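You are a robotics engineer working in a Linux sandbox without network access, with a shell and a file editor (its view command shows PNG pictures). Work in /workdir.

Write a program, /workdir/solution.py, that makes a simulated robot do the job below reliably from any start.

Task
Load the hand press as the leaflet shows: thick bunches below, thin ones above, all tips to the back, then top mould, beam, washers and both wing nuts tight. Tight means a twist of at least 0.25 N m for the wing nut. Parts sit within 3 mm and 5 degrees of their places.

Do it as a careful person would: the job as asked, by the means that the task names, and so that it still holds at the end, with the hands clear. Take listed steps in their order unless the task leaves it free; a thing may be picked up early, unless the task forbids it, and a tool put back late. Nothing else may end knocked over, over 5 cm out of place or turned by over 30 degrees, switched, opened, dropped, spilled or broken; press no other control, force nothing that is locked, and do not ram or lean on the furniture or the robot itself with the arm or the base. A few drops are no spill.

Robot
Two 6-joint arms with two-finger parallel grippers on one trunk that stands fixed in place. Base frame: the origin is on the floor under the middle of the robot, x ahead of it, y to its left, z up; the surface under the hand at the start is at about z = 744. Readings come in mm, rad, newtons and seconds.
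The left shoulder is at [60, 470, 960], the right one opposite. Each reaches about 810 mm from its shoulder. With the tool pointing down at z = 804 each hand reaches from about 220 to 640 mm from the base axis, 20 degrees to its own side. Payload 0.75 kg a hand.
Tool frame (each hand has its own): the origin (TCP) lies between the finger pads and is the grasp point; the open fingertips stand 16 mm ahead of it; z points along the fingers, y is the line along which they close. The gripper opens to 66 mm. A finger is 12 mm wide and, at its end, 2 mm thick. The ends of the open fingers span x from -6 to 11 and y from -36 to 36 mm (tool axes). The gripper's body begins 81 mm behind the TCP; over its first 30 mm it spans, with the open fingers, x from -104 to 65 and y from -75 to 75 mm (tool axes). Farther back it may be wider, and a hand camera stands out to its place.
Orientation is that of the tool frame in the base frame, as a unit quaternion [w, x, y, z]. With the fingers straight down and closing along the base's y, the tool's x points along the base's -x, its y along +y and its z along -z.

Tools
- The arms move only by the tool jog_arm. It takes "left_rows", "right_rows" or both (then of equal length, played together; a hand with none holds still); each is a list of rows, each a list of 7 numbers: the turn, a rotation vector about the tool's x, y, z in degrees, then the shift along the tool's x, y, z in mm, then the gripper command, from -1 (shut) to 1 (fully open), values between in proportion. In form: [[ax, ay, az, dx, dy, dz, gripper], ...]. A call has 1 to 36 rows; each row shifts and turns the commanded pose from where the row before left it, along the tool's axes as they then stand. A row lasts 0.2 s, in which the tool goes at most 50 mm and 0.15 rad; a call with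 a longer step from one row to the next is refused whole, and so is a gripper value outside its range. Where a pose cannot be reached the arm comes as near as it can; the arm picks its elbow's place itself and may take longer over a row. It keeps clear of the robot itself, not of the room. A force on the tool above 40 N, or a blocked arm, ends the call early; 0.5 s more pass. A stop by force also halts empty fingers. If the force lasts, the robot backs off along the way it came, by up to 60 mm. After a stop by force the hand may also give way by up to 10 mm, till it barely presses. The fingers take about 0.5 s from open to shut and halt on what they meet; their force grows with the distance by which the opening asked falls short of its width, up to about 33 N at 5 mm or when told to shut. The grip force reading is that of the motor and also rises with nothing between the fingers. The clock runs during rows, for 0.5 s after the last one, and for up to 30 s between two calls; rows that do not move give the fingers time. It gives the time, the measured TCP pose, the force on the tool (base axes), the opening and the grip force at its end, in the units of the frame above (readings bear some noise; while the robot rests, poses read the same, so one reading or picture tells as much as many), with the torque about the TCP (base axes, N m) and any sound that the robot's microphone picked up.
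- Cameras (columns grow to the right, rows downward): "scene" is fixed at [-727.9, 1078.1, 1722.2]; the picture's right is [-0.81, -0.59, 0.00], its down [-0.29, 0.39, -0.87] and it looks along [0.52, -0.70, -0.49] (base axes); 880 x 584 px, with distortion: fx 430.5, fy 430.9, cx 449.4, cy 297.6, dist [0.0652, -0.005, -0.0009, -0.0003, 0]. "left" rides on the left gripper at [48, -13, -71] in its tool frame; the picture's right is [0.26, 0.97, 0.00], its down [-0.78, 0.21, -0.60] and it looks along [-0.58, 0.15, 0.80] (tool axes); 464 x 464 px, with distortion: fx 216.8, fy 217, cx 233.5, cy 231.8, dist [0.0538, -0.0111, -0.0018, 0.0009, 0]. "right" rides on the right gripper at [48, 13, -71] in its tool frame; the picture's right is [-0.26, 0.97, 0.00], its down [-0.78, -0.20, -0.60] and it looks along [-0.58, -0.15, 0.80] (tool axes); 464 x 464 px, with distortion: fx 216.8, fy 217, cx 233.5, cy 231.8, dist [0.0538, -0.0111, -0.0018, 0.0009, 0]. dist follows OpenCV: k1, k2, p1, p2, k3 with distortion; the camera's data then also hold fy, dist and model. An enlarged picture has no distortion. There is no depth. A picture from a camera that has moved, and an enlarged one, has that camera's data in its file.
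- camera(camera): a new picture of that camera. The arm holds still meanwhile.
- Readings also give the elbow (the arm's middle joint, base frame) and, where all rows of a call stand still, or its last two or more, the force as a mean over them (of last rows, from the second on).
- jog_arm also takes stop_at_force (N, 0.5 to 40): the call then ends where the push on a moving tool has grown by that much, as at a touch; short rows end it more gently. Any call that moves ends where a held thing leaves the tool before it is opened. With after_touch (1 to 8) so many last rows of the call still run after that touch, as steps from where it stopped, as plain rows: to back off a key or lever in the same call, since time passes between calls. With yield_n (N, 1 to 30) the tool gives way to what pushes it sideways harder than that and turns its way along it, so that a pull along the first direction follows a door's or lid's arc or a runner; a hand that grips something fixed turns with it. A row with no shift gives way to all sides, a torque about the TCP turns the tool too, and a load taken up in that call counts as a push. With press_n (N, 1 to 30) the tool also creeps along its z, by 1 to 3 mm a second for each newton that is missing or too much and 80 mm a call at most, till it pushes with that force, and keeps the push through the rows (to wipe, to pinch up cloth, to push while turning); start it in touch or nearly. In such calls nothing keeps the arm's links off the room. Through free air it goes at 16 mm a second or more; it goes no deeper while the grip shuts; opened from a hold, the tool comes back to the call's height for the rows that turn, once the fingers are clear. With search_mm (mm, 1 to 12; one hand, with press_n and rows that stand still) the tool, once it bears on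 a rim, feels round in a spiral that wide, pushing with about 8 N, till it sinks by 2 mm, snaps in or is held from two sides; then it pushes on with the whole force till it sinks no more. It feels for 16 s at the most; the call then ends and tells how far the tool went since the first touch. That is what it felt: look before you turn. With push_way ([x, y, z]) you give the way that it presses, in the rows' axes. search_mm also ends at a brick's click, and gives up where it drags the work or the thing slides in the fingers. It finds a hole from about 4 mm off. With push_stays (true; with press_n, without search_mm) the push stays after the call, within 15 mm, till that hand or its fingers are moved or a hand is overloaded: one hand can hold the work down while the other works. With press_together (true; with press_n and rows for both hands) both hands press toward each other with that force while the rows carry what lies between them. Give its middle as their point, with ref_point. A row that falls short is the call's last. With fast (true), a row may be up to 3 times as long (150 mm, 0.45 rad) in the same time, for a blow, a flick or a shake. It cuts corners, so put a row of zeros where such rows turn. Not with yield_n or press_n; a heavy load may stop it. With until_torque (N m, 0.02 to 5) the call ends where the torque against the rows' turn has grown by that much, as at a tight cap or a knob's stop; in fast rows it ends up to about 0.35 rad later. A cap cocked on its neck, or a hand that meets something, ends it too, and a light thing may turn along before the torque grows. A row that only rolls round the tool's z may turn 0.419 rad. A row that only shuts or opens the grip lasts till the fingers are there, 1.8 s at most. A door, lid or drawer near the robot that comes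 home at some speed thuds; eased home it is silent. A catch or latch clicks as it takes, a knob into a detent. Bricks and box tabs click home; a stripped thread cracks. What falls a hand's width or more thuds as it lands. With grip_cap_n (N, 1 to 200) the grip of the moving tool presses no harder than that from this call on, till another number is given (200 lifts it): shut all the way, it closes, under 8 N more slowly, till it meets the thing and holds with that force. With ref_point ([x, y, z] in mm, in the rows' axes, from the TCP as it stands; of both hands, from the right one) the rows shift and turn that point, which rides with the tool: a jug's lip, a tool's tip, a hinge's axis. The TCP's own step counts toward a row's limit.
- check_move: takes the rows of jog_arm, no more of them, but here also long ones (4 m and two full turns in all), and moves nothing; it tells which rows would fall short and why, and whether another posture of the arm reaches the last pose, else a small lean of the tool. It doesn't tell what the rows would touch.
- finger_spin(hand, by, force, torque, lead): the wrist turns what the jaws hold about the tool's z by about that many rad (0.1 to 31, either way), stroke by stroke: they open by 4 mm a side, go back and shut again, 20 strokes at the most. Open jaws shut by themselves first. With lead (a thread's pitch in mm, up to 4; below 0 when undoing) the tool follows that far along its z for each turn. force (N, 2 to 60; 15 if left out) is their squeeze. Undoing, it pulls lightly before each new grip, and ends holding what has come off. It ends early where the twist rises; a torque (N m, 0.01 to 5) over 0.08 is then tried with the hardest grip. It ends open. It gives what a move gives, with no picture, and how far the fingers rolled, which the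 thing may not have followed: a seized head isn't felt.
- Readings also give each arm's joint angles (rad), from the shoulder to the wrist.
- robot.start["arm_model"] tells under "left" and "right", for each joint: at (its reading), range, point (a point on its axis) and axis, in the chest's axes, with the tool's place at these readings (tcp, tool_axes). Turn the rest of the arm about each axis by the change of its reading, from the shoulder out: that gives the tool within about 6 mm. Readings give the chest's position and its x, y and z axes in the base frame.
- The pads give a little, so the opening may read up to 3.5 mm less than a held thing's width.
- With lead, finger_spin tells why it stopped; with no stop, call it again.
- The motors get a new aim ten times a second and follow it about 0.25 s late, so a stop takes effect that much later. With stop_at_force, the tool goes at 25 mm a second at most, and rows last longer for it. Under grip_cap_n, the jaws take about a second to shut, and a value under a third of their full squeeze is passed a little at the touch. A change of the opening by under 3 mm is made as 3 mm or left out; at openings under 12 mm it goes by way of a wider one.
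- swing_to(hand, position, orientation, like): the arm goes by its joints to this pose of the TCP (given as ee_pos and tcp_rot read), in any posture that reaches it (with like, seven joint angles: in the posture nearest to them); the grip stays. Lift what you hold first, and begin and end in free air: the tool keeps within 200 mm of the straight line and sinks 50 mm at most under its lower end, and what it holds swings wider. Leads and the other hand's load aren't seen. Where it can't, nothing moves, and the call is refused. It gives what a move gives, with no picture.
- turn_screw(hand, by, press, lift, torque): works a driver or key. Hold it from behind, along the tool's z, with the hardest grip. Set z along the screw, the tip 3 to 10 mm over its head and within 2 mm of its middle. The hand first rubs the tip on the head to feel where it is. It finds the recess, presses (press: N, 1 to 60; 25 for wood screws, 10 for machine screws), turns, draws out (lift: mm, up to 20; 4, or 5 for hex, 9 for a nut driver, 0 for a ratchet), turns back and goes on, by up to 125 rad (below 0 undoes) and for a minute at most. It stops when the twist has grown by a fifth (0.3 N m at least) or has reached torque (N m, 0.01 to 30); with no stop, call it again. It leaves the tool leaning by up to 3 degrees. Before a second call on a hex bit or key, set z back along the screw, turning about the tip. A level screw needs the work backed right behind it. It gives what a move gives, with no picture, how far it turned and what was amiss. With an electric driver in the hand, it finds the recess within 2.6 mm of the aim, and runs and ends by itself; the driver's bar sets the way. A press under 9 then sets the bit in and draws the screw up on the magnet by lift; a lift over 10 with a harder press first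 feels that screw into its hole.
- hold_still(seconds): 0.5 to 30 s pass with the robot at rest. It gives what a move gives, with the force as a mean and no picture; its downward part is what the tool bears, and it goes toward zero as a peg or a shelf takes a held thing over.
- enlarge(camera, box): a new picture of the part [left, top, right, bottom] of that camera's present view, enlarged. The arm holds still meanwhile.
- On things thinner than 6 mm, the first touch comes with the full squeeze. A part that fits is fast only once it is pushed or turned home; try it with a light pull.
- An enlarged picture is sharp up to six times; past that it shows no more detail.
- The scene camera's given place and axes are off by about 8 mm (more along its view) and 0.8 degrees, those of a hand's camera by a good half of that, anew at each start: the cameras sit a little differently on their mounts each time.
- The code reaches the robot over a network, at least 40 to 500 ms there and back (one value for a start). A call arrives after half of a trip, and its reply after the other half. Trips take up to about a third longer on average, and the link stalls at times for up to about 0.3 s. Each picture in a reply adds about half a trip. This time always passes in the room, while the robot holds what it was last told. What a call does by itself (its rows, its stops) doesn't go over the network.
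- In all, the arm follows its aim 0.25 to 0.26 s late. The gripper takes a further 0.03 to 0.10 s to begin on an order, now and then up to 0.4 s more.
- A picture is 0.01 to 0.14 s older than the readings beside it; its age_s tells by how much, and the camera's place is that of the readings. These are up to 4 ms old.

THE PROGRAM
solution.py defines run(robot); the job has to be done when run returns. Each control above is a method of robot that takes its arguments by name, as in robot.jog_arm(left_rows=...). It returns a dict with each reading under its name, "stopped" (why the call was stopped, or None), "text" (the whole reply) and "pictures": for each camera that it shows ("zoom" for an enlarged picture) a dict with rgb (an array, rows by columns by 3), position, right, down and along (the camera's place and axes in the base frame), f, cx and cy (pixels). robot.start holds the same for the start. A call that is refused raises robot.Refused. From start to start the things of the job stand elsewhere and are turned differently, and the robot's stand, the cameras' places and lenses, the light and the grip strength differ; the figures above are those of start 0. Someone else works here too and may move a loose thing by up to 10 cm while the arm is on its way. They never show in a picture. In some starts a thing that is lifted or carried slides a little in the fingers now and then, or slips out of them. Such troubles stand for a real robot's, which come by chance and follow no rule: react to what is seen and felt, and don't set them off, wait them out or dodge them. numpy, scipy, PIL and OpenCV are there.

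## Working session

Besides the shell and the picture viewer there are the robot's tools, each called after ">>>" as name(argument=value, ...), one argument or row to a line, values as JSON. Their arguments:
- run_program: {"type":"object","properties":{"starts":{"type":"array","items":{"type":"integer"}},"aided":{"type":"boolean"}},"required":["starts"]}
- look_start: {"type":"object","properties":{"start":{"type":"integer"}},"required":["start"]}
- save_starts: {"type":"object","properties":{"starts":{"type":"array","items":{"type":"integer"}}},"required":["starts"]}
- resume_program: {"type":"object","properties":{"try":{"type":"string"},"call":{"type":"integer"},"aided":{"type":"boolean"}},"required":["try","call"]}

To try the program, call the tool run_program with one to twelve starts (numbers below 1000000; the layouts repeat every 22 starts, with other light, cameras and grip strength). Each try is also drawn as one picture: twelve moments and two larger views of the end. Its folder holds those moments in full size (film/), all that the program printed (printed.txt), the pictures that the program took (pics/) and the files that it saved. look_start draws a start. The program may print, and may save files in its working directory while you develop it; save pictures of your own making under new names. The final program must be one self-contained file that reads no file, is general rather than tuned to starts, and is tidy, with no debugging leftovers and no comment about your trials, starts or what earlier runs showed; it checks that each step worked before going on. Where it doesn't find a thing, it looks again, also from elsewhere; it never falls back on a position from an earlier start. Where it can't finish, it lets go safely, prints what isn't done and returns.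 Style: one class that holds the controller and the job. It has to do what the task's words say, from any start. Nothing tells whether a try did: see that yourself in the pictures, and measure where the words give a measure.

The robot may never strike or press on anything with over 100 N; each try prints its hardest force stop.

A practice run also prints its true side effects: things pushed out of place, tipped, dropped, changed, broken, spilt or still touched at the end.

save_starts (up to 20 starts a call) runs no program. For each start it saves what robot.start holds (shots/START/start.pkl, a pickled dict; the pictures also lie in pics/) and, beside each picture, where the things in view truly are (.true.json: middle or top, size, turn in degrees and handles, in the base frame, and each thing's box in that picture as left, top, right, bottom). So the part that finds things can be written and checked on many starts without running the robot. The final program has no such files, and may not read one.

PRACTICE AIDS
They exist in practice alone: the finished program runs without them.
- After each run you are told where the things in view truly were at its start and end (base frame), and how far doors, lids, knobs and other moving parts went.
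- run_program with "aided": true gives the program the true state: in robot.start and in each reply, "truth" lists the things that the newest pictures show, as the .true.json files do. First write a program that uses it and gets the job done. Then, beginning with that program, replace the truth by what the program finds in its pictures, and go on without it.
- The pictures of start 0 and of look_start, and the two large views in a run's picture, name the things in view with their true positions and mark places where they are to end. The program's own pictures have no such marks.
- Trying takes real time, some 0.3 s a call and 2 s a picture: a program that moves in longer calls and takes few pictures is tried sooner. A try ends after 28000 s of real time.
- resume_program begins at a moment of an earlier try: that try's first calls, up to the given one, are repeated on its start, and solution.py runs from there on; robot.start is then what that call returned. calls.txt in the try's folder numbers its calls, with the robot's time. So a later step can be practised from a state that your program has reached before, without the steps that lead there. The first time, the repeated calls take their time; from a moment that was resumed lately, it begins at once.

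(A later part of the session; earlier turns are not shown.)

```bash
cd /workdir/dev && cat parts/07* parts/10*
```

```text
# A thing's edges are samples, each a row of: point, tangent, the wall that hangs from the edge,
# and a radius (for the outline of a round body, whose point lies on its axis).

def polygon(corners, height, wall, spacing=10.0):
    """The edges of a level face. Counter-clockwise for a solid, clockwise for a hollow."""
    corners, rows = np.array(corners, float), []
    for a, b in zip(corners, np.roll(corners, -1, 0)):
        count = max(1, int(norm(b - a) / spacing))
        rows += [[*(a + (b - a) * (k + 1) / (count + 1)), height, *unit(b - a), 0, 0, 0, -wall, 0]
                 for k in range(count)]
    return np.array(rows)


def rectangle(x, half_x, half_y, height, wall):
    return polygon([[x - half_x, -half_y], [x + half_x, -half_y], [x + half_x, half_y],
                    [x - half_x, half_y]], height, wall)


def circle(x, radius, height, wall, count=12):
    """The rim of a level disc or, with a negative radius, of a hole."""
    return np.array([[x + abs(radius) * np.cos(a), radius * np.sin(a), height, -np.sin(a),
                      np.sign(radius) * np.cos(a), 0, 0, 0, -wall, 0]
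                     for a in np.arange(count) * 2 * np.pi / count])


def flanks(x, heights, radii):
    """Both outlines of an upright round body."""
    radii = np.broadcast_to(radii, len(heights))
    return np.array([[x, 0, z, 0, 0, side, 0, 0, 0, r] for z, r in zip(heights, radii)
                     for side in (1, -1)])


def eared_board(ear, height):
    half = np.array([[-111, -75], [111, -75], [111, -20], [ear, -20], [ear, 20], [111, 20]])
    return polygon([*half, *-half], height, height)


def holes(height):
    return np.vstack([circle(x, -5.5, height, height) for x in ROD_X])


def grooves(half, height):
    return np.vstack([polygon([[x - half, -66], [x - half, 43], [x - 0.86 * half, 52], [x - 3, 66],
                               [x + 3, 66], [x + 0.86 * half, 52], [x + half, 43], [x + half, -66]],
                              height, 12) for x in GROOVE_X])


def wings():
    """The outlines of both faces of a wing nut's wings."""
    upright = rot_x(np.pi / 2)
    right, left = np.array(WING), np.array(WING[::-1]) * [-1, 1]
    face = np.vstack([polygon(corners, 1.9, 3.8, 2.5) for corners in (right, left)])
    face = face[np.abs(face[:, 0]) > 11]
    return np.vstack([face @ block_diag(*[turn.T] * 3, 1) for turn in (upright, rot_z(np.pi) @ upright)])


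def solid(corners, planes=None):
    """A convex solid: its corners, the planes of its faces, and the box round it."""
    corners = np.array(corners, float)
    if planes is None:
        planes = np.unique(ConvexHull(corners).equations.round(5), axis=0)
    return Record(corners=corners, planes=planes, bounds=np.concatenate([corners.min(0), -corners.max(0)]))


def placed(solids, pose):
    back = inverse(pose)
    return [solid(apply(pose, s.corners), s.planes @ back) for s in solids]


def distance(body, points):
    """How far points lie outside a solid; a little less than that near its edges."""
    return (body.planes[:, :3] @ np.atleast_2d(points).T + body.planes[:, 3:]).max(0)


def block(low, high):
    return solid(list(product(*zip(low, high))))


def box(x, half_x, half_y, top):
    return block((x - half_x, -half_y, 0), (x + half_x, half_y, top))


def lathe(x, profile, count=12):
    """An upright round solid, from its heights and radii."""
    return solid([[x + r * np.cos(a), r * np.sin(a), z] for z, r in profile
                  for a in np.arange(count) * 2 * np.pi / count])


def skin(solids, spacing):
    """Points that cover the faces of some solids."""
    points = []
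    for body in solids:
        points.append(body.corners)
        for triangle in body.corners[ConvexHull(body.corners).simplices]:
            count = int(2 * norm(np.ptp(triangle, axis=0)) / spacing) + 1
            shares = [(i, j, count - i - j) for i in range(count + 1) for j in range(count + 1 - i)]
            points.append(np.array(shares) @ triangle / count)
    points = np.vstack(points)
    return points[np.unique(points // spacing, axis=0, return_index=True)[1]]


# The gripper in the tool's frame: the finger on the +y side when shut, and the body behind it.
FINGER = solid([[x, y, z] for z, xs, ys in [(16, (-1, 10), (0, 2.5)), (-55, (-22, 24), (7, 28)),
                                            (-75, (-26, 24), (9, 34))] for x in xs for y in ys])
PALM = [block((-22, -75, -112), (22, 75, -81)), block((-104, -22, -135), (-22, 22, -88)),
        block((22, -28, -112), (65, 28, -78)), block((-35, -38, -235), (35, 38, -112))]
FINGER_SKIN = np.vstack([skin([FINGER], 9), *(p for p in skin([FINGER], 3) if p[2] > 2)])
PALM_SKIN = np.vstack([skin(PALM[:3], 14), skin(PALM[3:], 30)])
PAD = np.array([(x, 0, 16 - back) for back in np.arange(0, 45, 0.5) for x in np.arange(-15, 20, 0.5)
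                if -1 - 0.3 * back <= x <= 10 + 0.2 * back])
FOREARM_SOLID = block((-40, -40, -40), (40, 40, FOREARM))
PLATFORM = block((-200, -612, 745), (172, 612, 848))


def pinches(yaws, low, face, width, wide, place=(0, 0), cost=0.0, sink=0.0, most=63):
    """Holds at every lean, as poses of the tool in a thing's frame.

    The fingers close across `place`, along y turned by each yaw, from `wide` to `width`. They
    reach down to the height `low` and touch the thing between the two heights of `face`. Their
    last `sink` mm go into a hollow or press on the ground.
    """
    holds = []
    for lean in np.radians(np.arange(-most, most + 1, 7)):
        turn = rot_y(-lean) @ DOWN
        pad = PAD @ turn.T
        rise = low - pad[:, 2].min()
        touch = pad[(pad[:, 2] + rise >= face[0]) & (pad[:, 2] + rise <= face[1])]
        holds += [Record(pose=frame((*place, 0), rot_z(yaw)) @ frame((-touch[:, 0].mean(), 0, rise), turn),
                         width=width, wide=wide, sink=sink, cost=cost + lean ** 2) for yaw in np.radians(yaws)]
    return holds


def turns(axis, degrees):
    return [frame(rotation=rot(axis * angle)) for angle in np.radians(degrees)]


def shape(edges, solids, spacing=9.0, holds=(), twins=(np.eye(4),), loose=(4, 4, 1, 0.005, 0.005, 0.02), drop=0, matt=False, holes=(), **more):
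    """A kind of thing. `twins` are the turns that leave it looking the same."""
    holds = [hold for hold in holds
             if min(distance(body, apply(hold.pose, PALM_SKIN)).min() for body in solids) > 5]
    points = skin(solids, spacing)
    return Record(edges=np.vstack(edges), solids=solids, skin=points, middle=(points.min(0) + points.max(0)) / 2, holds=holds,
                  size=norm(np.ptp(points, axis=0)) / 2, loose=loose, twins=np.array(twins), drop=drop, matt=matt, holes=np.outer(holes, X), **more)


def bunch(radius, colour, tint):
    """A bunch about its middle, with its tip towards +y."""
    heights, laid = np.r_[-60:38:6, 40:64:2.5], rot_x(-np.pi / 2)
    profile = np.array([(-65, 1), (34, 1), (42, 0.92), (50, 0.75), (58, 0.5), (65, 0.2)]) * (1, radius)
    edges = np.vstack([flanks(0, heights, np.interp(heights, *zip(*profile))),
                       circle(0, -radius, -65, -100, 24), circle(0, 0.2 * radius, 65, 10, 8)])
    holds = [hold for y in (0, -18, 18) for hold in
             pinches((90, -90), -4.5, (-1, 1), 2 * radius, 2 * radius + 8, (0, y), abs(y) / 18)]
    return shape([edges @ block_diag(*[laid.T] * 3, 1)], placed([lathe(0, profile)], frame(rotation=laid)),
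                 5, holds, turns(Y, np.arange(0, 360, 10)), radius=radius, weight=0.2, squeeze=5, drop=10, matt=True, lies_on=("rack", "board", "press", "middle mould"), colour=colour, tint=tint, spot=(radius, 63),
                 rests=[moved(turn, radius * Z) for turn in turns(Z, (0, 180))], loose=(4, 4, 3, 0.07, 0.07, 0.06))


MAT, PALE, ORANGE = (75, 73, 71), (230, 218, 180), (220, 175, 125)
BROWN, RED, GREEN, WHITE = (130, 88, 68), (175, 60, 58), (58, 90, 72), (215, 212, 208)
WING = [(9, 2), (16, 4.2), (25, 14.5), (24.8, 20), (21.5, 24), (15.5, 23.3), (8, 12)]
NUT_GRIPS = list(zip(pinches([0], 3, (2, 12), 19, 34, most=77), pinches([90], 6, (14.5, 20), 48, 62, most=77)))
SHAPES = {
    "leaflet": shape(
        [rectangle(0, 218, 155, 0, 1) @ block_diag(*[rot_x(-np.pi / 3)] * 3, 1) + np.r_[0, 17.5, 134, [0] * 7]],
        [solid([[x, y, z] for x in (-218, 218) for y, z in ((-60, 0), (95, 270), (160, 0))])], 40,
        patches=[(0, 218, 60, WHITE)]),
    "rack": shape([rectangle(0, 109, 70, 8, 8)],
                  [box(0, 109, 70, 8), *(block((-106, y - 4, 0), (106, y + 4, 15)) for y in (-34, 34))], 20,
                  patches=[(0, 109, 70, PALE)]),
    "board": shape([rectangle(0, 125, 30, 8, 8)], [box(0, 125, 30, 8)], 20, patches=[(0, 125, 30, PALE)]),
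    "press": shape(
        [rectangle(0, 111, 75, 36, 24), grooves(10.75, 36),
         *(flanks(x, np.arange(40, 126, 5), 5) for x in ROD_X)],
        [box(0, 162, 85, 12), box(0, 111, 75, 36), *(lathe(x, [(0, 5), (ROD_TOP, 5)]) for x in ROD_X)],
        patches=[(0, 162, 85, GREEN), (0, 111, 75, PALE)]),
    "middle mould": shape(
        [eared_board(172, 26), holes(26), grooves(8.7, 26)], [box(0, 111, 75, 26), box(0, 172, 20, 26)],
        holds=[hold for x in (0, -35, 35) for hold in pinches((90, -90), 21, (22, 26), 17.2, 32, (x, 0), abs(x), 7)], patches=[(0, 172, 20, ORANGE), (0, 111, 75, ORANGE)], holes=ROD_X, weight=4.7, squeeze=200),
    "top mould": shape(
        [eared_board(150, 18), holes(18), *(rectangle(x, 12.7, 67.5, 34, 16) for x in RIB_X)],
        [box(0, 111, 75, 18), box(0, 150, 20, 18), *(box(x, 12.7, 67.5, 34) for x in RIB_X)],
        holds=[hold for x, y in ((0, 0), (0, -25), (0, 25), (-85, 0), (85, 0))
               for hold in pinches((90, -90), 21, (21, 34), 25.5, 42, (x, y), abs(x) / 4 + abs(y) / 8)], patches=[(0, 150, 20, PALE), (0, 111, 75, PALE), *((x, 12.7, 67.5, BROWN) for x in RIB_X)],
        holes=ROD_X, weight=4.7, squeeze=200),
    "beam": shape(
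        [rectangle(0, 150, 19, 20, 20), holes(20)], [box(0, 150, 19, 20)],
        holds=[hold for x in range(-100, 101, 25) for hold in pinches([0], 4, (0, 20), 38, 54, (x, 0), (x / 40) ** 2)],
        twins=turns(Z, (0, 180)), patches=[(0, 150, 19, RED)], holes=ROD_X, weight=1.5, squeeze=200),
    "washer": shape(
        [circle(0, 15, 2, 2, 32), circle(0, -5.3, 2, 2, 16)], [lathe(0, [(0, 15), (2, 15)], 16)], 4,
        holds=pinches([0], -3, (-1, 2), 29, 40, sink=4, most=49), twins=turns(Z, np.arange(0, 360, 10)), holes=[0], weight=0.1, squeeze=200,
        matt=True, lies_on=(*LAYERS, "rack", "board"), colour=(222, 216, 212), tint=(-3, -3, 7), spot=(15, 15), rests=[frame(), frame(8.5 * Z)], loose=(4, 4, 3, 0.03, 0.03, 0.001)),
    "wing nut": shape(
        [wings(), circle(0, 8.5, 12, 12, 20), circle(0, -5, 12, 12, 16), circle(0, -10.5, 0, -12, 20),
         circle(0, 5, 0, -12, 16), flanks(0, [2, 4, 6, 8, 10], [10.2, 9.8, 9.5, 9.2, 8.8])],
        [lathe(0, [(0, 10.5), (12, 8.5)], 16),
         *(solid([[side * x, y, z] for x, z in WING for y in (-2, 2)]) for side in (1, -1))], 4,
        holds=pinches([0], 2.5, (2, 12), 20, 34) + pinches([90], 11, (14.5, 20), 50, 62),
        twins=turns(Z, (0, 180)), holes=[0], weight=0.3, squeeze=200, lies_on=(*LAYERS, "rack", "board"), colour=(122, 96, 52), tint=(-4, 9, -5), spot=(10, 27),
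        rests=[turn @ rest for turn in turns(Z, (68, 90, 112, -79, -101)) for rest in (
            frame(), frame(rotation=rot_x(0.45)), frame(rotation=rot_y(0.35)), frame((0, 12, 10.5), rot_x(1.93)))],
        loose=(4, 4, 4, 0.2, 0.2, 0.15)),
    "thick bunch": bunch(10.0, (102, 75, 55), (5, -5, 0)),
    "thin bunch": bunch(8.0, (173, 133, 77), (0, 3.5, -3.5)),
}

class Trouble(Exception):
    """A step did not work."""


class Thing:
    """Something on the table. `screens` are the solids that may hide it from a camera."""

    def __init__(self, kind, pose):
        self.kind, self.shape, self.pose = kind, SHAPES[kind], pose
        self.screens, self.done = [], False

    @property
    def middle(self):
        return apply(self.pose, self.shape.middle)


class PressLoader:
    """The controller for both arms and the job of loading the press."""

    def __init__(self, robot):
        self.robot = robot
        self.reading = dict(robot.start)
        self.arms = {}
        for hand in HANDS:
            model = robot.start["arm_model"][hand]
            shoulder = np.round(np.add(model["point"][1], robot.start["chest position"]))
            arm = Record(shoulder=shoulder, limits=np.array(model["range"])[JOINTS] + np.outer(SPARE, (1, -1)),
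                         error=np.zeros(len(ARM_SPREAD)), load=0.0,
                         grip=OPEN, held=None)
            self.arms[hand] = arm
            arm.q = self.read_joints(hand)
            tool = self.chain(hand, arm.q)[0]
            arm.command = frame(tool[:3, 3] + 9 * Z, DOWN)
            camera = self.stated_pose(robot.start["pictures"][hand])
            arm.mount = inverse(tool) @ camera
            arm.lens = self.optics(robot.start["pictures"][hand])
        self.table = USUAL_TABLE
        self.things = []

    # ------------------------------------------------------------------ kinematics

    def chain(self, hand, q):
        """The tool's pose as the motors see it, and a point and the axis of each joint."""
        sign, shoulder = -SIDE[hand], self.arms[hand].shoulder
        waist = rot_z(sign * q[0])
        elbow = shoulder + waist @ rot_y(q[1]) @ UPPER_ARM
        forearm = waist @ rot_y(q[1] + q[2]) @ rot_z(sign * q[3])
        wrist = elbow + FOREARM * forearm[:, 2]
        tool = forearm @ rot_y(q[4]) @ rot_z(sign * q[5])
        points = np.array([shoulder, shoulder, elbow, wrist, wrist, wrist])
        axes = np.array([sign * Z, waist[:, 1], waist[:, 1], sign * forearm[:, 2], forearm[:, 1],
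                         sign * tool[:, 2]])
        return frame(wrist + WRIST * tool[:, 2], tool), points, axes

    def base_error(self, hand, error):
        shoulder, tilt = self.arms[hand].shoulder, rot([error[15], error[16], 0])
        return frame(shoulder + error[12:15] - tilt @ shoulder, tilt)

    def tool_at(self, hand, q, error=None):
        """Where the tool truly is at these joint readings."""
        error = self.arms[hand].error if error is None else error
        return self.base_error(hand, error) @ self.chain(hand, q + error[:6])[0]

    def tool(self, hand):
        return self.tool_at(hand, self.arms[hand].q)

    def mount(self, hand, error=None):
        """The hand camera's true pose in the tool's frame."""
        error = self.arms[hand].error if error is None else error
        return moved(self.arms[hand].mount, error[6:9], error[9:12])

    def solve_all(self, hand, poses, flex):
        """The joint readings that truly put the tool at each pose, or NaN where it is out of reach.

        The sign of `flex` says which way the wrist is to be bent.
        """
        arm, sign, flex = self.arms[hand], -SIDE[hand], np.sign(flex)
        poses = inverse(self.base_error(hand, arm.error)) @ poses
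        wrist = poses[:, :3, 3] - WRIST * poses[:, :3, 2] - arm.shoulder
        upper, crank = norm(UPPER_ARM), np.arctan2(UPPER_ARM[0], UPPER_ARM[2])
        cosine = np.clip((norm(wrist) ** 2 - upper ** 2 - FOREARM ** 2) / (2 * upper * FOREARM), -1, 1)
        bend, waist = np.arccos(cosine), heading(wrist.T)
        lean = (np.arctan2(norm(wrist[:, :2]), wrist[:, 2])
                - np.arctan2(FOREARM * np.sin(bend), upper + FOREARM * cosine))
        m = Rotation.from_euler("zy", -np.c_[waist, lean + bend]).as_matrix() @ poses[:, :3, :3]
        q = np.c_[sign * waist, lean - crank, bend + crank, sign * heading(flex * m[:, :, 2].T),
                  flex * np.arccos(np.clip(m[:, 2, 2], -1, 1)),
                  sign * np.arctan2(flex * m[:, 2, 1], -flex * m[:, 2, 0])] - arm.error[:6]
        within = np.all((q > arm.limits[:, 0]) & (q < arm.limits[:, 1]), 1)
        q[~within | (np.abs(cosine) > 0.997) | (flex * q[:, 4] < 0.15)] = np.nan
        return q

    def solve(self, hand, pose, flex=1):
        q = self.solve_all(hand, pose[None], flex)[0]
        return None if np.isnan(q[0]) else q

    def read_joints(self, hand):
        """The joint angles, sharpened by the finer readings of the tool's and the elbow's places."""
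        q = np.array(self.reading[hand + "_joint angles"])[JOINTS]
        pose, points, axes = self.chain(hand, q)
        turn = Rotation.from_quat(np.roll(self.reading[hand + "_tcp_rot"], -1)).as_matrix()
        elbow = np.cross(axes, points[2] - points).T * [1, 1, 0, 0, 0, 0]
        slopes = np.vstack([np.cross(axes, pose[:3, 3] - points).T, axes.T, elbow, np.eye(6)])
        misses = np.r_[gap(pose, frame(self.reading[hand + "_ee_pos"], turn)),
                       self.reading[hand + "_elbow"] - points[2], np.zeros(6)]
        noise = np.repeat([0.05, 0.0007, 0.05, 0.0006, 0.0006], 3)
        return q + np.linalg.lstsq(slopes / noise[:, None], misses / noise, rcond=None)[0]

    # ------------------------------------------------------------------ motion

    def call(self, name, **arguments):
        reply = getattr(self.robot, name)(**arguments)
        if "left_ee_pos" in reply:
            self.reading = reply
            for hand, arm in self.arms.items():
                arm.q = self.read_joints(hand)
                if arm.held:
                    arm.held.pose = self.tool(hand) @ arm.hold
        return reply

    def opening(self, hand):
        return self.reading[hand + "_opening"]

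    def rows(self, hand, aims):
        """The jog rows that take a hand's commanded pose through these joint angles."""
        arm, rows = self.arms[hand], []
        for aim in aims:
            step = inverse(arm.command) @ self.chain(hand, aim)[0]
            turn, shift = np.degrees(rotvec(step)).round(1), step[:3, 3].round(1)
            arm.command = arm.command @ frame(shift, rot(np.radians(turn)))
            rows.append(np.r_[turn, shift, 2 * arm.grip / OPEN - 1].tolist())
        return rows

    def drive(self, aims, **options):
        """Plays joint aims, a row each, on one or both hands."""
        for first in range(0, max(map(len, aims.values())), 36):
            rows = {hand + "_rows": self.rows(hand, aims[hand][first:first + 36]) for hand in aims}
            reply = self.call("jog_arm", **rows, **options)
            if reply["stopped"] or "out of reach" in reply["text"]:
                for hand in aims:
                    arm = self.arms[hand]
                    arm.command = self.chain(hand, self.aim(hand, arm.q, 0))[0]
                raise Trouble(reply["stopped"] or "the arm fell short")

    def aim(self, hand, q, way):
        """The aim that brings the joints to q against the arm's weight, its load and its friction."""
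        arm = self.arms[hand]
        tool, points, axes = self.chain(hand, q)
        sag = (SAG * np.cross(axes, apply(tool, -100 * Z) - points)[:, 2]
               + arm.load / STIFFNESS * np.cross(axes, tool[:3, 3] - points)[:, 2])
        return q + sag + way * (SLACK + np.abs(sag) * [0, 0.52, 0, 0, 0, 0])

    def follow(self, paths, free=True, rest=0, **options):
        """Follows joint paths. In free air, what is missed at the end corrects later aims."""
        aims, ways = {}, {}
        for hand, path in paths.items():
            path = self.eased(self.arms[hand], path, free) if len(paths) == 1 else path
            ways[hand] = self.friction_ways(self.arms[hand].q, path)
            aims[hand] = [self.aim(hand, q, way) for q, way in zip(path, ways[hand])]
            aims[hand] += aims[hand][-1:] * rest
        self.drive(aims, **options)
        for hand, path in paths.items():
            arm, aim = self.arms[hand], aims[hand][-1]
            if free and np.abs(path[-1] - arm.q).max() < 0.2:
                miss = 0.6 * np.abs(ways[hand][-1]) * np.clip(path[-1] - arm.q, -0.03, 0.03)
                arm.command = arm.command @ inverse(self.chain(hand, aim)[0]) @ self.chain(hand, aim - miss)[0]

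    @staticmethod
    def eased(arm, path, free):
        """A path on which a stretched arm goes slowly and does not move shoulder and elbow against each other.

        Their friction together would read as a force that stops the arm, so the rising one goes first.
        """
        steps = [arm.q]
        for a, b in zip([arm.q, *path], path):
            for q in np.linspace(a, b, 2 + int(abs(b[2] - a[2]) / (0.05 if min(a[2], b[2]) < 0.95 + 0.05 * arm.load else 0.25)))[1:]:
                step = (q - steps[-1]) * (0, 1, 1, 0, 0, 0)
                if free and step[1] * step[2] < 0 and q[2] < (0.8 + 0.06 * arm.load if step[2] > 0 else 0.72):
                    steps += [np.where(step > 0, steps[-1], q)] * 2 + [q]
                steps.append(q)
        return steps[1:]

    @staticmethod
    def friction_ways(start, path, width=0.0015):
        """For each step and joint, the side (-1 to 1) from which the joint is being dragged."""
        way, ways = np.zeros(6), []
        for step in np.diff([start, *path], axis=0):
            way = np.clip(way + step / width, -1, 1)
            if step[1:3].any():
                way[1:3] *= step[1:3] != 0
            ways.append(way)
        return np.array(ways)

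    def joint_line(self, hand, start, goal, count=None):
        """A straight path in joint space, in steps that fit into jog rows."""
        return list(np.linspace(start, goal, (count or self.row_count(hand, start, goal)) + 1)[1:])

    def row_count(self, hand, start, goal):
        poses = [self.chain(hand, q)[0] for q in np.linspace(start, goal, 7)]
        steps = np.array([gap(a, b) for a, b in zip(poses, poses[1:])])
        return int(6 * max(norm(steps[:, :3]).max() / 26, norm(steps[:, 3:]).max() / 0.1)) + 1


    def straight(self, hand, start, goal, step=25.0):
        """A straight path of the tool from joint angles to a pose."""
        begin, path = self.tool_at(hand, start), [start]
        way = gap(begin, goal)
        count = int(max(norm(way[:3]) / step, norm(way[3:]) / 0.08)) + 1
        for share in np.arange(1, count + 1) / count:
            q = self.solve(hand, blend(begin, goal, share), start[4])
                raise Trouble("a pose is out of reach")
            path.append(q)
        return path[1:]

    def persist(self, hand, find_path, **options):
        """Follows a path, and finds it anew after a stop by the joints' friction."""
        for attempt in range(4):
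            path = find_path()
            try:
                return self.follow({hand: path}, **options)
            except Trouble as trouble:
                if attempt == 3 or not self.still_holds(hand):
                    raise trouble

    def still_holds(self, hand):
        arm = self.arms[hand]
        return not arm.held or self.opening(hand) > 0.6 * arm.way.hold.width

    def glide(self, hand, goal, step=25.0, **options):
        self.persist(hand, lambda: self.straight(hand, self.arms[hand].q, goal, step), **options)

    def settle(self, hand, goal, across=1.0, height=1.5, tries=5):
        """Brings the tool to a pose and corrects it till it is that near."""
        held = self.arms[hand].held
        for _ in range(tries):
            miss = gap(self.tool(hand), goal)
            if max(norm(miss[:2]), norm(miss[3:]) * (0.7 * held.shape.size if held else 40)) < across and abs(miss[2]) < height:
                return
            self.glide(hand, goal, 12, rest=1)

    def bear(self, hand, wrenches, **options):
        """Leans on what the tool touches with each force (N) and torque (N mm) in turn, a row each."""
        q = self.arms[hand].q
        tool, points, axes = self.chain(hand, q)
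        torques = wrenches @ np.vstack([np.cross(axes, tool[:3, 3] - points).T, axes.T]) / STIFFNESS
        self.drive({hand: [self.aim(hand, q, np.clip(lean / 0.003, -1, 1)) + lean for lean in torques]}, **options)

    def set_grip(self, hand, opening, rows=3, **options):
        self.arms[hand].grip = opening
        still = [0.0] * 6 + [2 * opening / OPEN - 1]
        self.call("jog_arm", **{hand + "_rows": [still] * rows}, **options)
```

```bash
cd /workdir/dev && cat parts/20* parts/30* parts/40*
```

```text
    # ------------------------------------------------------------------ pictures

    @staticmethod
    def stated_pose(picture):
        axes = np.column_stack([picture["right"], picture["down"], picture["along"]])
        return frame(picture["position"], Rotation.from_matrix(axes).as_matrix())

    @staticmethod
    def optics(picture):
        return Record(focal=np.array([picture["f"], picture.get("fy", picture["f"])]),
                      centre=np.array([picture["cx"], picture["cy"]]) - 0.5,
                      dist=np.array(picture.get("dist", np.zeros(5)), float))

    def make_view(self, hand, picture):
        """A picture together with the joint readings and the true camera pose that go with it."""
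        arm = self.arms[hand]
        pose, points, axes = self.chain(hand, arm.q)
        slopes = np.vstack([np.cross(axes, pose[:3, 3] - points).T, 200 * axes.T])
        drift = gap(pose, self.stated_pose(picture) @ inverse(arm.mount)) * np.repeat([1, 200], 3)
        q = arm.q + np.linalg.solve(slopes.T @ slopes + 900 * np.eye(6), slopes.T @ drift)
        view = Record(hand=hand, q=q, rgb=np.ascontiguousarray(picture["rgb"], np.uint8),
                      opening=self.opening(hand), pose=self.tool_at(hand, q) @ self.mount(hand),
                      blockers=self.arm_solids(OTHER[hand]), **vars(self.optics(picture)))
        return self.prepare(view)

    def prepare(self, view):
        view.blur = max(1.0, np.sqrt(view.focal[0] / 400))
        view.light = cv2.GaussianBlur((view.rgb / np.float32(255)) ** 2, (0, 0), 0.8 * view.blur)
        view.free, view.play = self.past_fingers(view), np.zeros(6)
        return view

    def look(self, hand):
        return self.make_view(hand, self.call("camera", camera=hand)["pictures"][hand])


    def lens(self, hand):
        """A hand's camera as it stands now, without a picture."""
        return Record(**vars(self.arms[hand].lens), pose=self.tool(hand) @ self.mount(hand))

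    def zoom(self, hand, points, margin):
        """An enlarged picture that holds these points with a margin."""
        pixels = self.project(self.lens(hand), np.vstack([points + margin * way for way in (X, -X, Y, -Y, Z, -Z)]))
        low, high = pixels.min(0), pixels.max(0)
        size = max((high - low).max(), PICTURE / 6)
        if size > 0.8 * PICTURE:
            return self.look(hand)
        corner = np.clip((low + high - size) / 2, 0, PICTURE - size)
        reply = self.call("enlarge", camera=hand, box=[int(v) for v in (*corner, *(corner + size))])
        return self.make_view(hand, reply["pictures"]["zoom"])

    @staticmethod
    def project(view, points):
        """The pixels at which points show. Those behind the camera land far outside."""
        local = (np.asarray(points, float) - view.pose[:3, 3]) @ view.pose[:3, :3]
        flat = local[..., :2] / np.maximum(local[..., 2:], 0.05 * norm(local)[..., None] + 1e-6)
        return PressLoader.distort(view, flat) * view.focal + view.centre

    @staticmethod
    def distort(view, flat):
        k1, k2, p1, p2, _ = view.dist
        x, y = np.moveaxis(np.clip(flat, -1.5, 1.5), -1, 0)
        r2 = np.minimum(x * x + y * y, 2.5)
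        return flat * (1 + k1 * r2 + k2 * r2 * r2)[..., None] + np.stack(
            [2 * p1 * x * y + p2 * (r2 + 2 * x * x), 2 * p2 * x * y + p1 * (r2 + 2 * y * y)], -1)

    def undistort(self, view, pixels):
        flat = seen = (np.asarray(pixels, float) - view.centre) / view.focal
        for _ in range(6):
            flat = flat + seen - self.distort(view, flat)
        return flat

    def rays(self, view, pixels):
        flat = self.undistort(view, pixels)
        return unit(flat @ view.pose[:3, :2].T + view.pose[:3, 2])

    def on_level(self, view, pixels, height):
        """Where the rays through these pixels meet a level plane."""
        rays, eye = self.rays(view, pixels), view.pose[:3, 3]
        return eye + rays * (height - eye[2]) / np.minimum(rays[..., 2:], -0.05)

    def outline(self, view, points):
        """The outline of a convex solid in a view."""
        return cv2.convexHull(np.round(self.project(view, points)).astype(np.int32))

    def past_fingers(self, view):
        """The mask of the pixels that the hand's own fingers leave free."""
        free = np.ones(view.rgb.shape[:2], np.uint8)
        for finger in self.hand_solids(view.pose @ inverse(self.mount(view.hand)), view.opening)[:2]:
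            cv2.fillConvexPoly(free, self.outline(view, finger.corners), 0)
        return cv2.erode(free, np.ones((5, 5), np.uint8), iterations=1 + round(2 * view.blur ** 2),
                         borderValue=0)

    # ------------------------------------------------------------------ calibration

    def camera_slopes(self, view):
        """How a view's camera shifts and turns with each calibrated value of its arm."""
        tool, points, axes = self.chain(view.hand, view.q + self.arms[view.hand].error[:6])
        eye, slopes = view.pose[:3, 3], np.zeros((6, len(ARM_SPREAD)))
        slopes[:, :6] = np.vstack([np.cross(axes, eye - points).T, axes.T])
        slopes[:, 6:12] = block_diag(tool[:3, :3], tool[:3, :3])
        slopes[:5, 12:] = np.eye(5)
        slopes[:3, 15:] = np.cross([X, Y], eye - points[0]).T
        return slopes

    def features(self, view):
        free = cv2.erode(view.free, np.ones((15, 15), np.uint8))
        finder = cv2.SIFT_create(1500, 3, 0.012, 10, 1.6, cv2.CV_32F, True)
        spots, looks = finder.detectAndCompute(cv2.cvtColor(view.rgb, cv2.COLOR_RGB2GRAY), free)
        pixels = np.array([spot.pt for spot in spots]).reshape(-1, 2)
        looks = np.zeros((0, 128), np.float32) if looks is None else looks
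        return Record(flat=self.undistort(view, pixels), rays=self.rays(view, pixels),
                      looks=np.sqrt(looks / looks.sum(1)[:, None]), eye=view.pose[:3, 3],
                      size=np.array([spot.size for spot in spots]))

    @staticmethod
    def match(a, b):
        """The indices of the features that two views have in common."""
        none = np.zeros((2, 0), int)
        if min(len(a.looks), len(b.looks)) < 15:
            return none
        likeness = a.looks @ b.looks.T
        own, mate = np.arange(len(likeness)), likeness.argmax(1)
        best, mutual = likeness[own, mate], likeness.argmax(0)[mate] == own
        likeness[own, mate] = 0
        skewed = np.abs(np.cross(a.rays, b.rays[mate]) @ unit(a.eye - b.eye))
        own = own[mutual & (1 - best < 0.62 * (1 - likeness.max(1))) & (skewed < 0.14)]
        if len(own) < 14:
            return none
        agree = cv2.findEssentialMat(a.flat[own], b.flat[mate[own]], np.eye(3), cv2.RANSAC,
                                     0.99, 0.005)[1]
        if agree is None or agree.sum() < 12:
            return none
        own = own[agree.ravel() > 0]
        return np.array([own, mate[own]])

    def sightings(self, views):
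        """Features seen from three or more places, and first guesses of where they are."""
        found = [self.features(view) for view in views]
        first = np.cumsum([0] + [len(f.flat) for f in found])
        pairs = np.hstack([self.match(a, b) + [[first[i]], [first[j]]]
                           for i, a in enumerate(found) for j, b in enumerate(found[:i])])
        links = coo_matrix((np.ones(pairs.shape[1]), pairs), shape=(first[-1], first[-1]))
        track = connected_components(links, directed=False)[1]
        kept = np.bincount(track)[track] >= 3
        flat, rays, size = (np.concatenate([getattr(f, name) for f in found])[kept]
                            for name in ("flat", "rays", "size"))
        seen = Record(view=np.repeat(np.arange(len(views)), np.diff(first))[kept], flat=flat,
                      point=np.unique(track[kept], return_inverse=True)[1],
                      weight=1 / (1 + (size / 6) ** 2))
        eyes = np.array([f.eye for f in found])[seen.view]
        guess = eyes + rays * np.clip(-300 / np.minimum(rays[:, 2:], -0.01), 100, 900)
        across = np.eye(3) - rays[:, :, None] * rays[:, None]
        seen.places = np.linalg.solve(
            totals(seen.point, across + 0.02 * np.eye(3)),
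            totals(seen.point, across @ eyes[..., None] + 0.02 * guess[..., None]))[..., 0]
        return seen

    @staticmethod
    def feature_terms(seen, views, scale):
        """The normal equations that the sightings give for the poses of all cameras."""
        poses, focal = np.array([view.pose for view in views])[seen.view], views[0].focal[0]
        turned, offsets = poses[:, :3, :3].swapaxes(1, 2), seen.places[seen.point] - poses[:, :3, 3]
        local = (turned @ offsets[..., None])[..., 0]
        depth = np.maximum(local[:, 2:], 30)
        flat = local[:, :2] / depth
        seen.miss = focal * (seen.flat - flat)
        weight = 10 * seen.weight * (local[:, 2] > 30) / (1 + (norm(seen.miss) / scale) ** 2) ** 2
        by_point = focal / depth[..., None] * (turned[:, :2] - flat[..., None] * turned[:, 2:])
        terms = np.concatenate([by_point, -by_point, by_point @ skew(offsets), seen.miss[..., None]], 2)
        terms = weight[:, None, None] * terms.swapaxes(1, 2) @ terms
        of_point, of_view = totals(seen.point, terms), totals(seen.view, terms, len(views))
        mixed = np.zeros((len(views), len(of_point), 6, 3))
        np.add.at(mixed, (seen.view, seen.point), terms[:, 3:9, :3])
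        ease = np.linalg.inv(of_point[:, :3, :3] + 1e-4 * np.eye(3))
        seen.drag, mixed = (m.swapaxes(1, 2).reshape(6 * len(views), -1) for m in (mixed @ ease, mixed))
        seen.places += (ease @ of_point[:, :3, 9:])[..., 0]
        return (block_diag(*of_view[:, 3:9, 3:9]) - seen.drag @ mixed.T,
                of_view[:, 3:9, 9].ravel() - seen.drag @ of_point[:, :3, 9].ravel())

    def calibrate(self, views, seen, scales, things=()):
        """Adjusts both arms' errors till all views agree and the given things lie on one level."""
        size, count = len(ARM_SPREAD), 6 * len(views)
        spread = np.r_[ARM_SPREAD, ARM_SPREAD, np.tile(VIEW_SPREAD, len(views)),
                       np.full(3 * len(things) + 1, 100)]
        for scale in scales:
            state = np.concatenate([*(self.arms[hand].error for hand in HANDS),
                                    *(view.play for view in views), np.zeros(3 * len(things) + 1)])
            cameras = np.eye(count, len(state), 2 * size)
            cameras[:, :2 * size] = np.vstack([
                np.kron(np.eye(2)[HANDS.index(view.hand)], self.camera_slopes(view)) for view in views])
            stiff, pull = self.feature_terms(seen, views, scale)
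            stiff = cameras.T @ stiff @ cameras + np.diag(spread ** -2)
            pull = cameras.T @ pull - state / spread ** 2
            slides = np.zeros((len(things), 6, len(state)))
            for k, (thing, slide) in enumerate(zip(things, slides)):
                slide[[2, 0, 1, 5], [-1, -3 * k - 2, -3 * k - 3, -3 * k - 4]] = 1
                for view, camera in zip(views, np.split(cameras, len(views))):
                    terms = self.edge_terms(view, thing, thing.pose, 1)
                    link = slide - lever(thing.pose[:3, 3] - view.pose[:3, 3]) @ camera
                    stiff, pull = stiff + link.T @ terms.stiff @ link, pull + link.T @ terms.pull
            step = np.linalg.solve(stiff, pull)
            seen.places -= (cameras @ step @ seen.drag).reshape(-1, 3)
            state += step
            self.table += step[-1]
            self.arms["left"].error, self.arms["right"].error = state[:size], state[size:2 * size]
            for thing, slide in zip(things, slides):
                thing.pose = moved(thing.pose, *np.split(slide @ step, 2))
            for view, view.play in zip(views, state[2 * size:][:count].reshape(-1, 6)):
                view.pose = moved(self.tool_at(view.hand, view.q) @ self.mount(view.hand),
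                                  *np.split(view.play, 2))
        self.cov = np.linalg.inv(stiff)  #DBG

    # ------------------------------------------------------------------ fitting edges

    @staticmethod
    def hidden(points, eye, solids):
        """Which points are hidden from the eye by one of the solids."""
        hidden = np.zeros(len(points), bool)
        for body in solids:
            near = points @ body.planes[:, :3].T + body.planes[:, 3] + 0.4
            far = body.planes[:, :3] @ eye + body.planes[:, 3] + 0.4
            doubtful = ~np.any((near > 0) & (far > 0), 1)
            if doubtful.any():
                near = near[doubtful]
                share = near / (near - far + 1e-9)
                hidden[doubtful] |= np.where(near > 0, share, 0).max(1) < np.where(far > 0, share, 1).min(1)
        return hidden

    def shown_edges(self, view, thing, pose):
        """The edge samples that a view can show: their places, pixels and outward normals."""
        edges = thing.shape.edges
        points = apply(pose, edges[:, :3])
        along, walls = edges[:, 3:6] @ pose[:3, :3].T, edges[:, 6:9] @ pose[:3, :3].T
        to_eye = view.pose[:3, 3] - points
        points = points + edges[:, 9:] * unit(np.cross(along, to_eye))
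        pixels = self.project(view, points)
        normals = unit(self.project(view, points + 0.1 * along) - pixels)[:, ::-1] * [-1, 1]
        face = np.sum(to_eye * walls, 1) <= 0
        wall = np.sum(to_eye * np.cross(walls, along), 1) > 0
        width = np.abs(np.sum((self.project(view, points + walls) - pixels) * normals, 1))
        normals[~face] *= -1
        shown = (face ^ wall) | (face & wall & (width > 3.5 * view.blur) & (not thing.shape.matt))
        shown &= sample(view.free, pixels[None], cv2.INTER_NEAREST)[0] > 0
        shown[shown] = ~self.hidden(points[shown], view.pose[:3, 3], view.blockers
                                    + placed(thing.shape.solids, pose) + thing.screens)
        return points[shown], pixels[shown], normals[shown]

    def probe(self, view, thing, pose, reach):
        """The picture's contrast across each shown edge, and how the edge moves with the pose."""
        points, pixels, normals = self.shown_edges(view, thing, pose)
        if len(points) < 6:
            return None
        scale = view.focal[0] / np.median((points - view.pose[:3, 3]) @ view.pose[:3, 2])
        span = max(2 * view.blur, reach * scale)
        steps = np.arange(-span - 3 * view.blur, span + 3.1 * view.blur, 0.5 * view.blur)
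        line = pixels[:, None] + steps[:, None] * normals[:, None]
        aside = 2 * view.blur * normals[:, None, ::-1] * [-1, 1]
        profile = np.abs(sum(sample(view.light, line + k * aside, cv2.INTER_CUBIC) for k in (-1, 0, 1))) / 3
        shade = 128 * profile / np.sqrt(profile.mean(1, keepdims=True) + 0.01)
        change, trust = shade[:, 6:-3] - shade[:, 3:-6], sample(view.free, line[:, 4:-5]).astype(float)
        if thing.shape.matt:
            tint = np.log(profile + 0.001) @ thing.shape.tint / 2
            inner, outer, own = tint[:, :-9], tint[:, 9:], np.percentile(tint[:, steps < 0], 80)
            trust *= np.clip((inner - outer) / 0.35, 0, 1) * np.clip(2 - (own - inner) / 0.35, 0, 1)
            change = 3 * change - 2 * change.mean(2, keepdims=True)
        shifts = self.project(view, points[:, None] + 0.1 * np.eye(3)) - pixels[:, None]
        slopes = 10 * np.sum(shifts * normals[:, None], 2)
        return Record(rise=norm(change), trust=trust, steps=(steps[9:] + steps[:-9]) / 2, span=span, scale=scale,
                      slopes=np.hstack([slopes, np.cross(points - pose[:3, 3], slopes)]))

    @staticmethod
    def nearest_edges(probe):
        """How far from each sample the picture has an edge, and whether it has one."""
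        rise, steps, inner, trust = probe.rise, probe.steps, probe.rise[:, 1:-1], probe.trust[:, 1:-1]
        peaks = (inner >= rise[:, :-2]) & (inner >= rise[:, 2:]) & (inner > 9) & (trust > 0.3)
        best = 1 + np.argmax(peaks * trust * np.sqrt(inner) * np.exp(-(steps[1:-1] / probe.span) ** 2 / 2), 1)
        before, top, after = (rise[np.arange(len(best)), best + k] for k in (-1, 0, 1))
        fine = (steps[1] - steps[0]) / 2 * (before - after) / np.minimum(before - 2 * top + after, -1e-3)
        return np.where(peaks.any(1), steps[best] + fine, 0), peaks.any(1)

    def search(self, thing, pose, views, spread, reach=20):
        """The pose near a rough one at which most of a thing's edges meet contrast."""
        probes = [probe for view in views if (probe := self.probe(view, thing, pose, reach))]
        if not probes:
            return pose
        steps, dice = np.linspace(-reach, reach, 81), np.random.default_rng(0)
        merit = np.array([np.interp(steps * p.scale, p.steps, row) for p in probes
                          for row in p.trust / (1 + (25 / (p.rise + 1e-3)) ** 2)])
        chosen = dice.permutation(len(merit))[:600]
        merit, slopes = merit[chosen], np.vstack([p.slopes / p.scale for p in probes])[chosen] @ spread * 40 / reach
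        best = np.zeros((1, 6))
        for share in (1, 0.5, 0.25, 0.12, 0.06):
            tries = dice.normal(best[dice.integers(len(best), size=700)], share)
            soft = cv2.GaussianBlur(merit, (0, 1), 3 * share) - 0.5 * cv2.GaussianBlur(merit, (0, 1), 10)
            columns = np.clip(tries @ slopes.T + 40.5, 0, 80).astype(int)
            best = tries[np.argsort(-soft[np.arange(len(soft)), columns].sum(1))[:15]]
        return moved(pose, *np.split(spread @ best[0], 2))

    def edge_terms(self, view, thing, pose, reach):
        """The normal equations that one view gives for a thing's pose, and how many edges it met."""
        probe = self.probe(view, thing, pose, reach)
        if not probe:
            return Record(stiff=np.zeros((6, 6)), pull=np.zeros(6), met=0, shown=0)
        miss, found = self.nearest_edges(probe)
        weight = found / (1 + (2.5 * miss / probe.span) ** 2) / (0.5 + 0.2 * probe.scale) ** 2
        return Record(stiff=probe.slopes.T * weight @ probe.slopes, pull=probe.slopes.T * weight @ miss,
                      met=np.sum(found & (np.abs(miss) < probe.span / 2)), shown=len(miss))

    def fit(self, thing, pose, views, spread, reaches=(3, 2, 1, 1)):
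        """Moves a pose till a thing's edges lie on those in the views.

        `spread` says how far the pose may be off. The result holds the pose, the share of the
        shown edges that were met, their number, and the covariance of the pose.
        """
        state = np.zeros(6 + 6 * len(views))
        for reach in reaches:
            stiff, pull, met, shown = np.eye(len(state)), -state, 0, 0
            for k, view in enumerate(views):
                link = spread @ np.eye(6, len(state))
                link[:, 6 * k + 6:6 * k + 12] = lever(pose[:3, 3] - view.pose[:3, 3]) * VIEW_SPREAD
                terms = self.edge_terms(view, thing, moved(pose, *np.split(link @ state, 2)), reach)
                stiff, pull = stiff + link.T @ terms.stiff @ link, pull + link.T @ terms.pull
                met, shown = met + terms.met, shown + terms.shown
            state += np.linalg.solve(stiff, pull)
        return Record(pose=moved(pose, *np.split(spread @ state[:6], 2)), share=met / max(shown, 1), met=met,
                      merit=met - 2 * (shown - met), doubt=spread @ np.linalg.inv(stiff)[:6, :6] @ spread.T)

    def anchor(self, view):
        """Lines a view up on the press and what is stacked on it."""
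        spread, start, state = 4 * VIEW_SPREAD, view.pose, np.zeros(6)
        stack = [thing for thing in self.of_kind(*LAYERS) if thing.done]
        for thing in stack:
            thing.screens = self.obstacles([thing])
        for reach in (3, 2, 1, 1):
            stiff, pull = np.diag(spread ** -2), -state / spread ** 2
            for thing in stack:
                terms = self.edge_terms(view, thing, thing.pose, reach)
                link = -lever(thing.pose[:3, 3] - start[:3, 3])
                stiff, pull = stiff + link.T @ terms.stiff @ link, pull + link.T @ terms.pull
            state += np.linalg.solve(stiff, pull)
            view.pose = moved(start, *np.split(state, 2))

    def best_fit(self, thing, poses, views, spread, reach=12):
        """The best fit at or near any of some rough poses."""
        starts = [poses[0], *(self.search(thing, pose, views, spread, reach) for pose in poses)]
        return max((self.fit(thing, start, views, spread) for start in starts), key=lambda fit: fit.merit)
```

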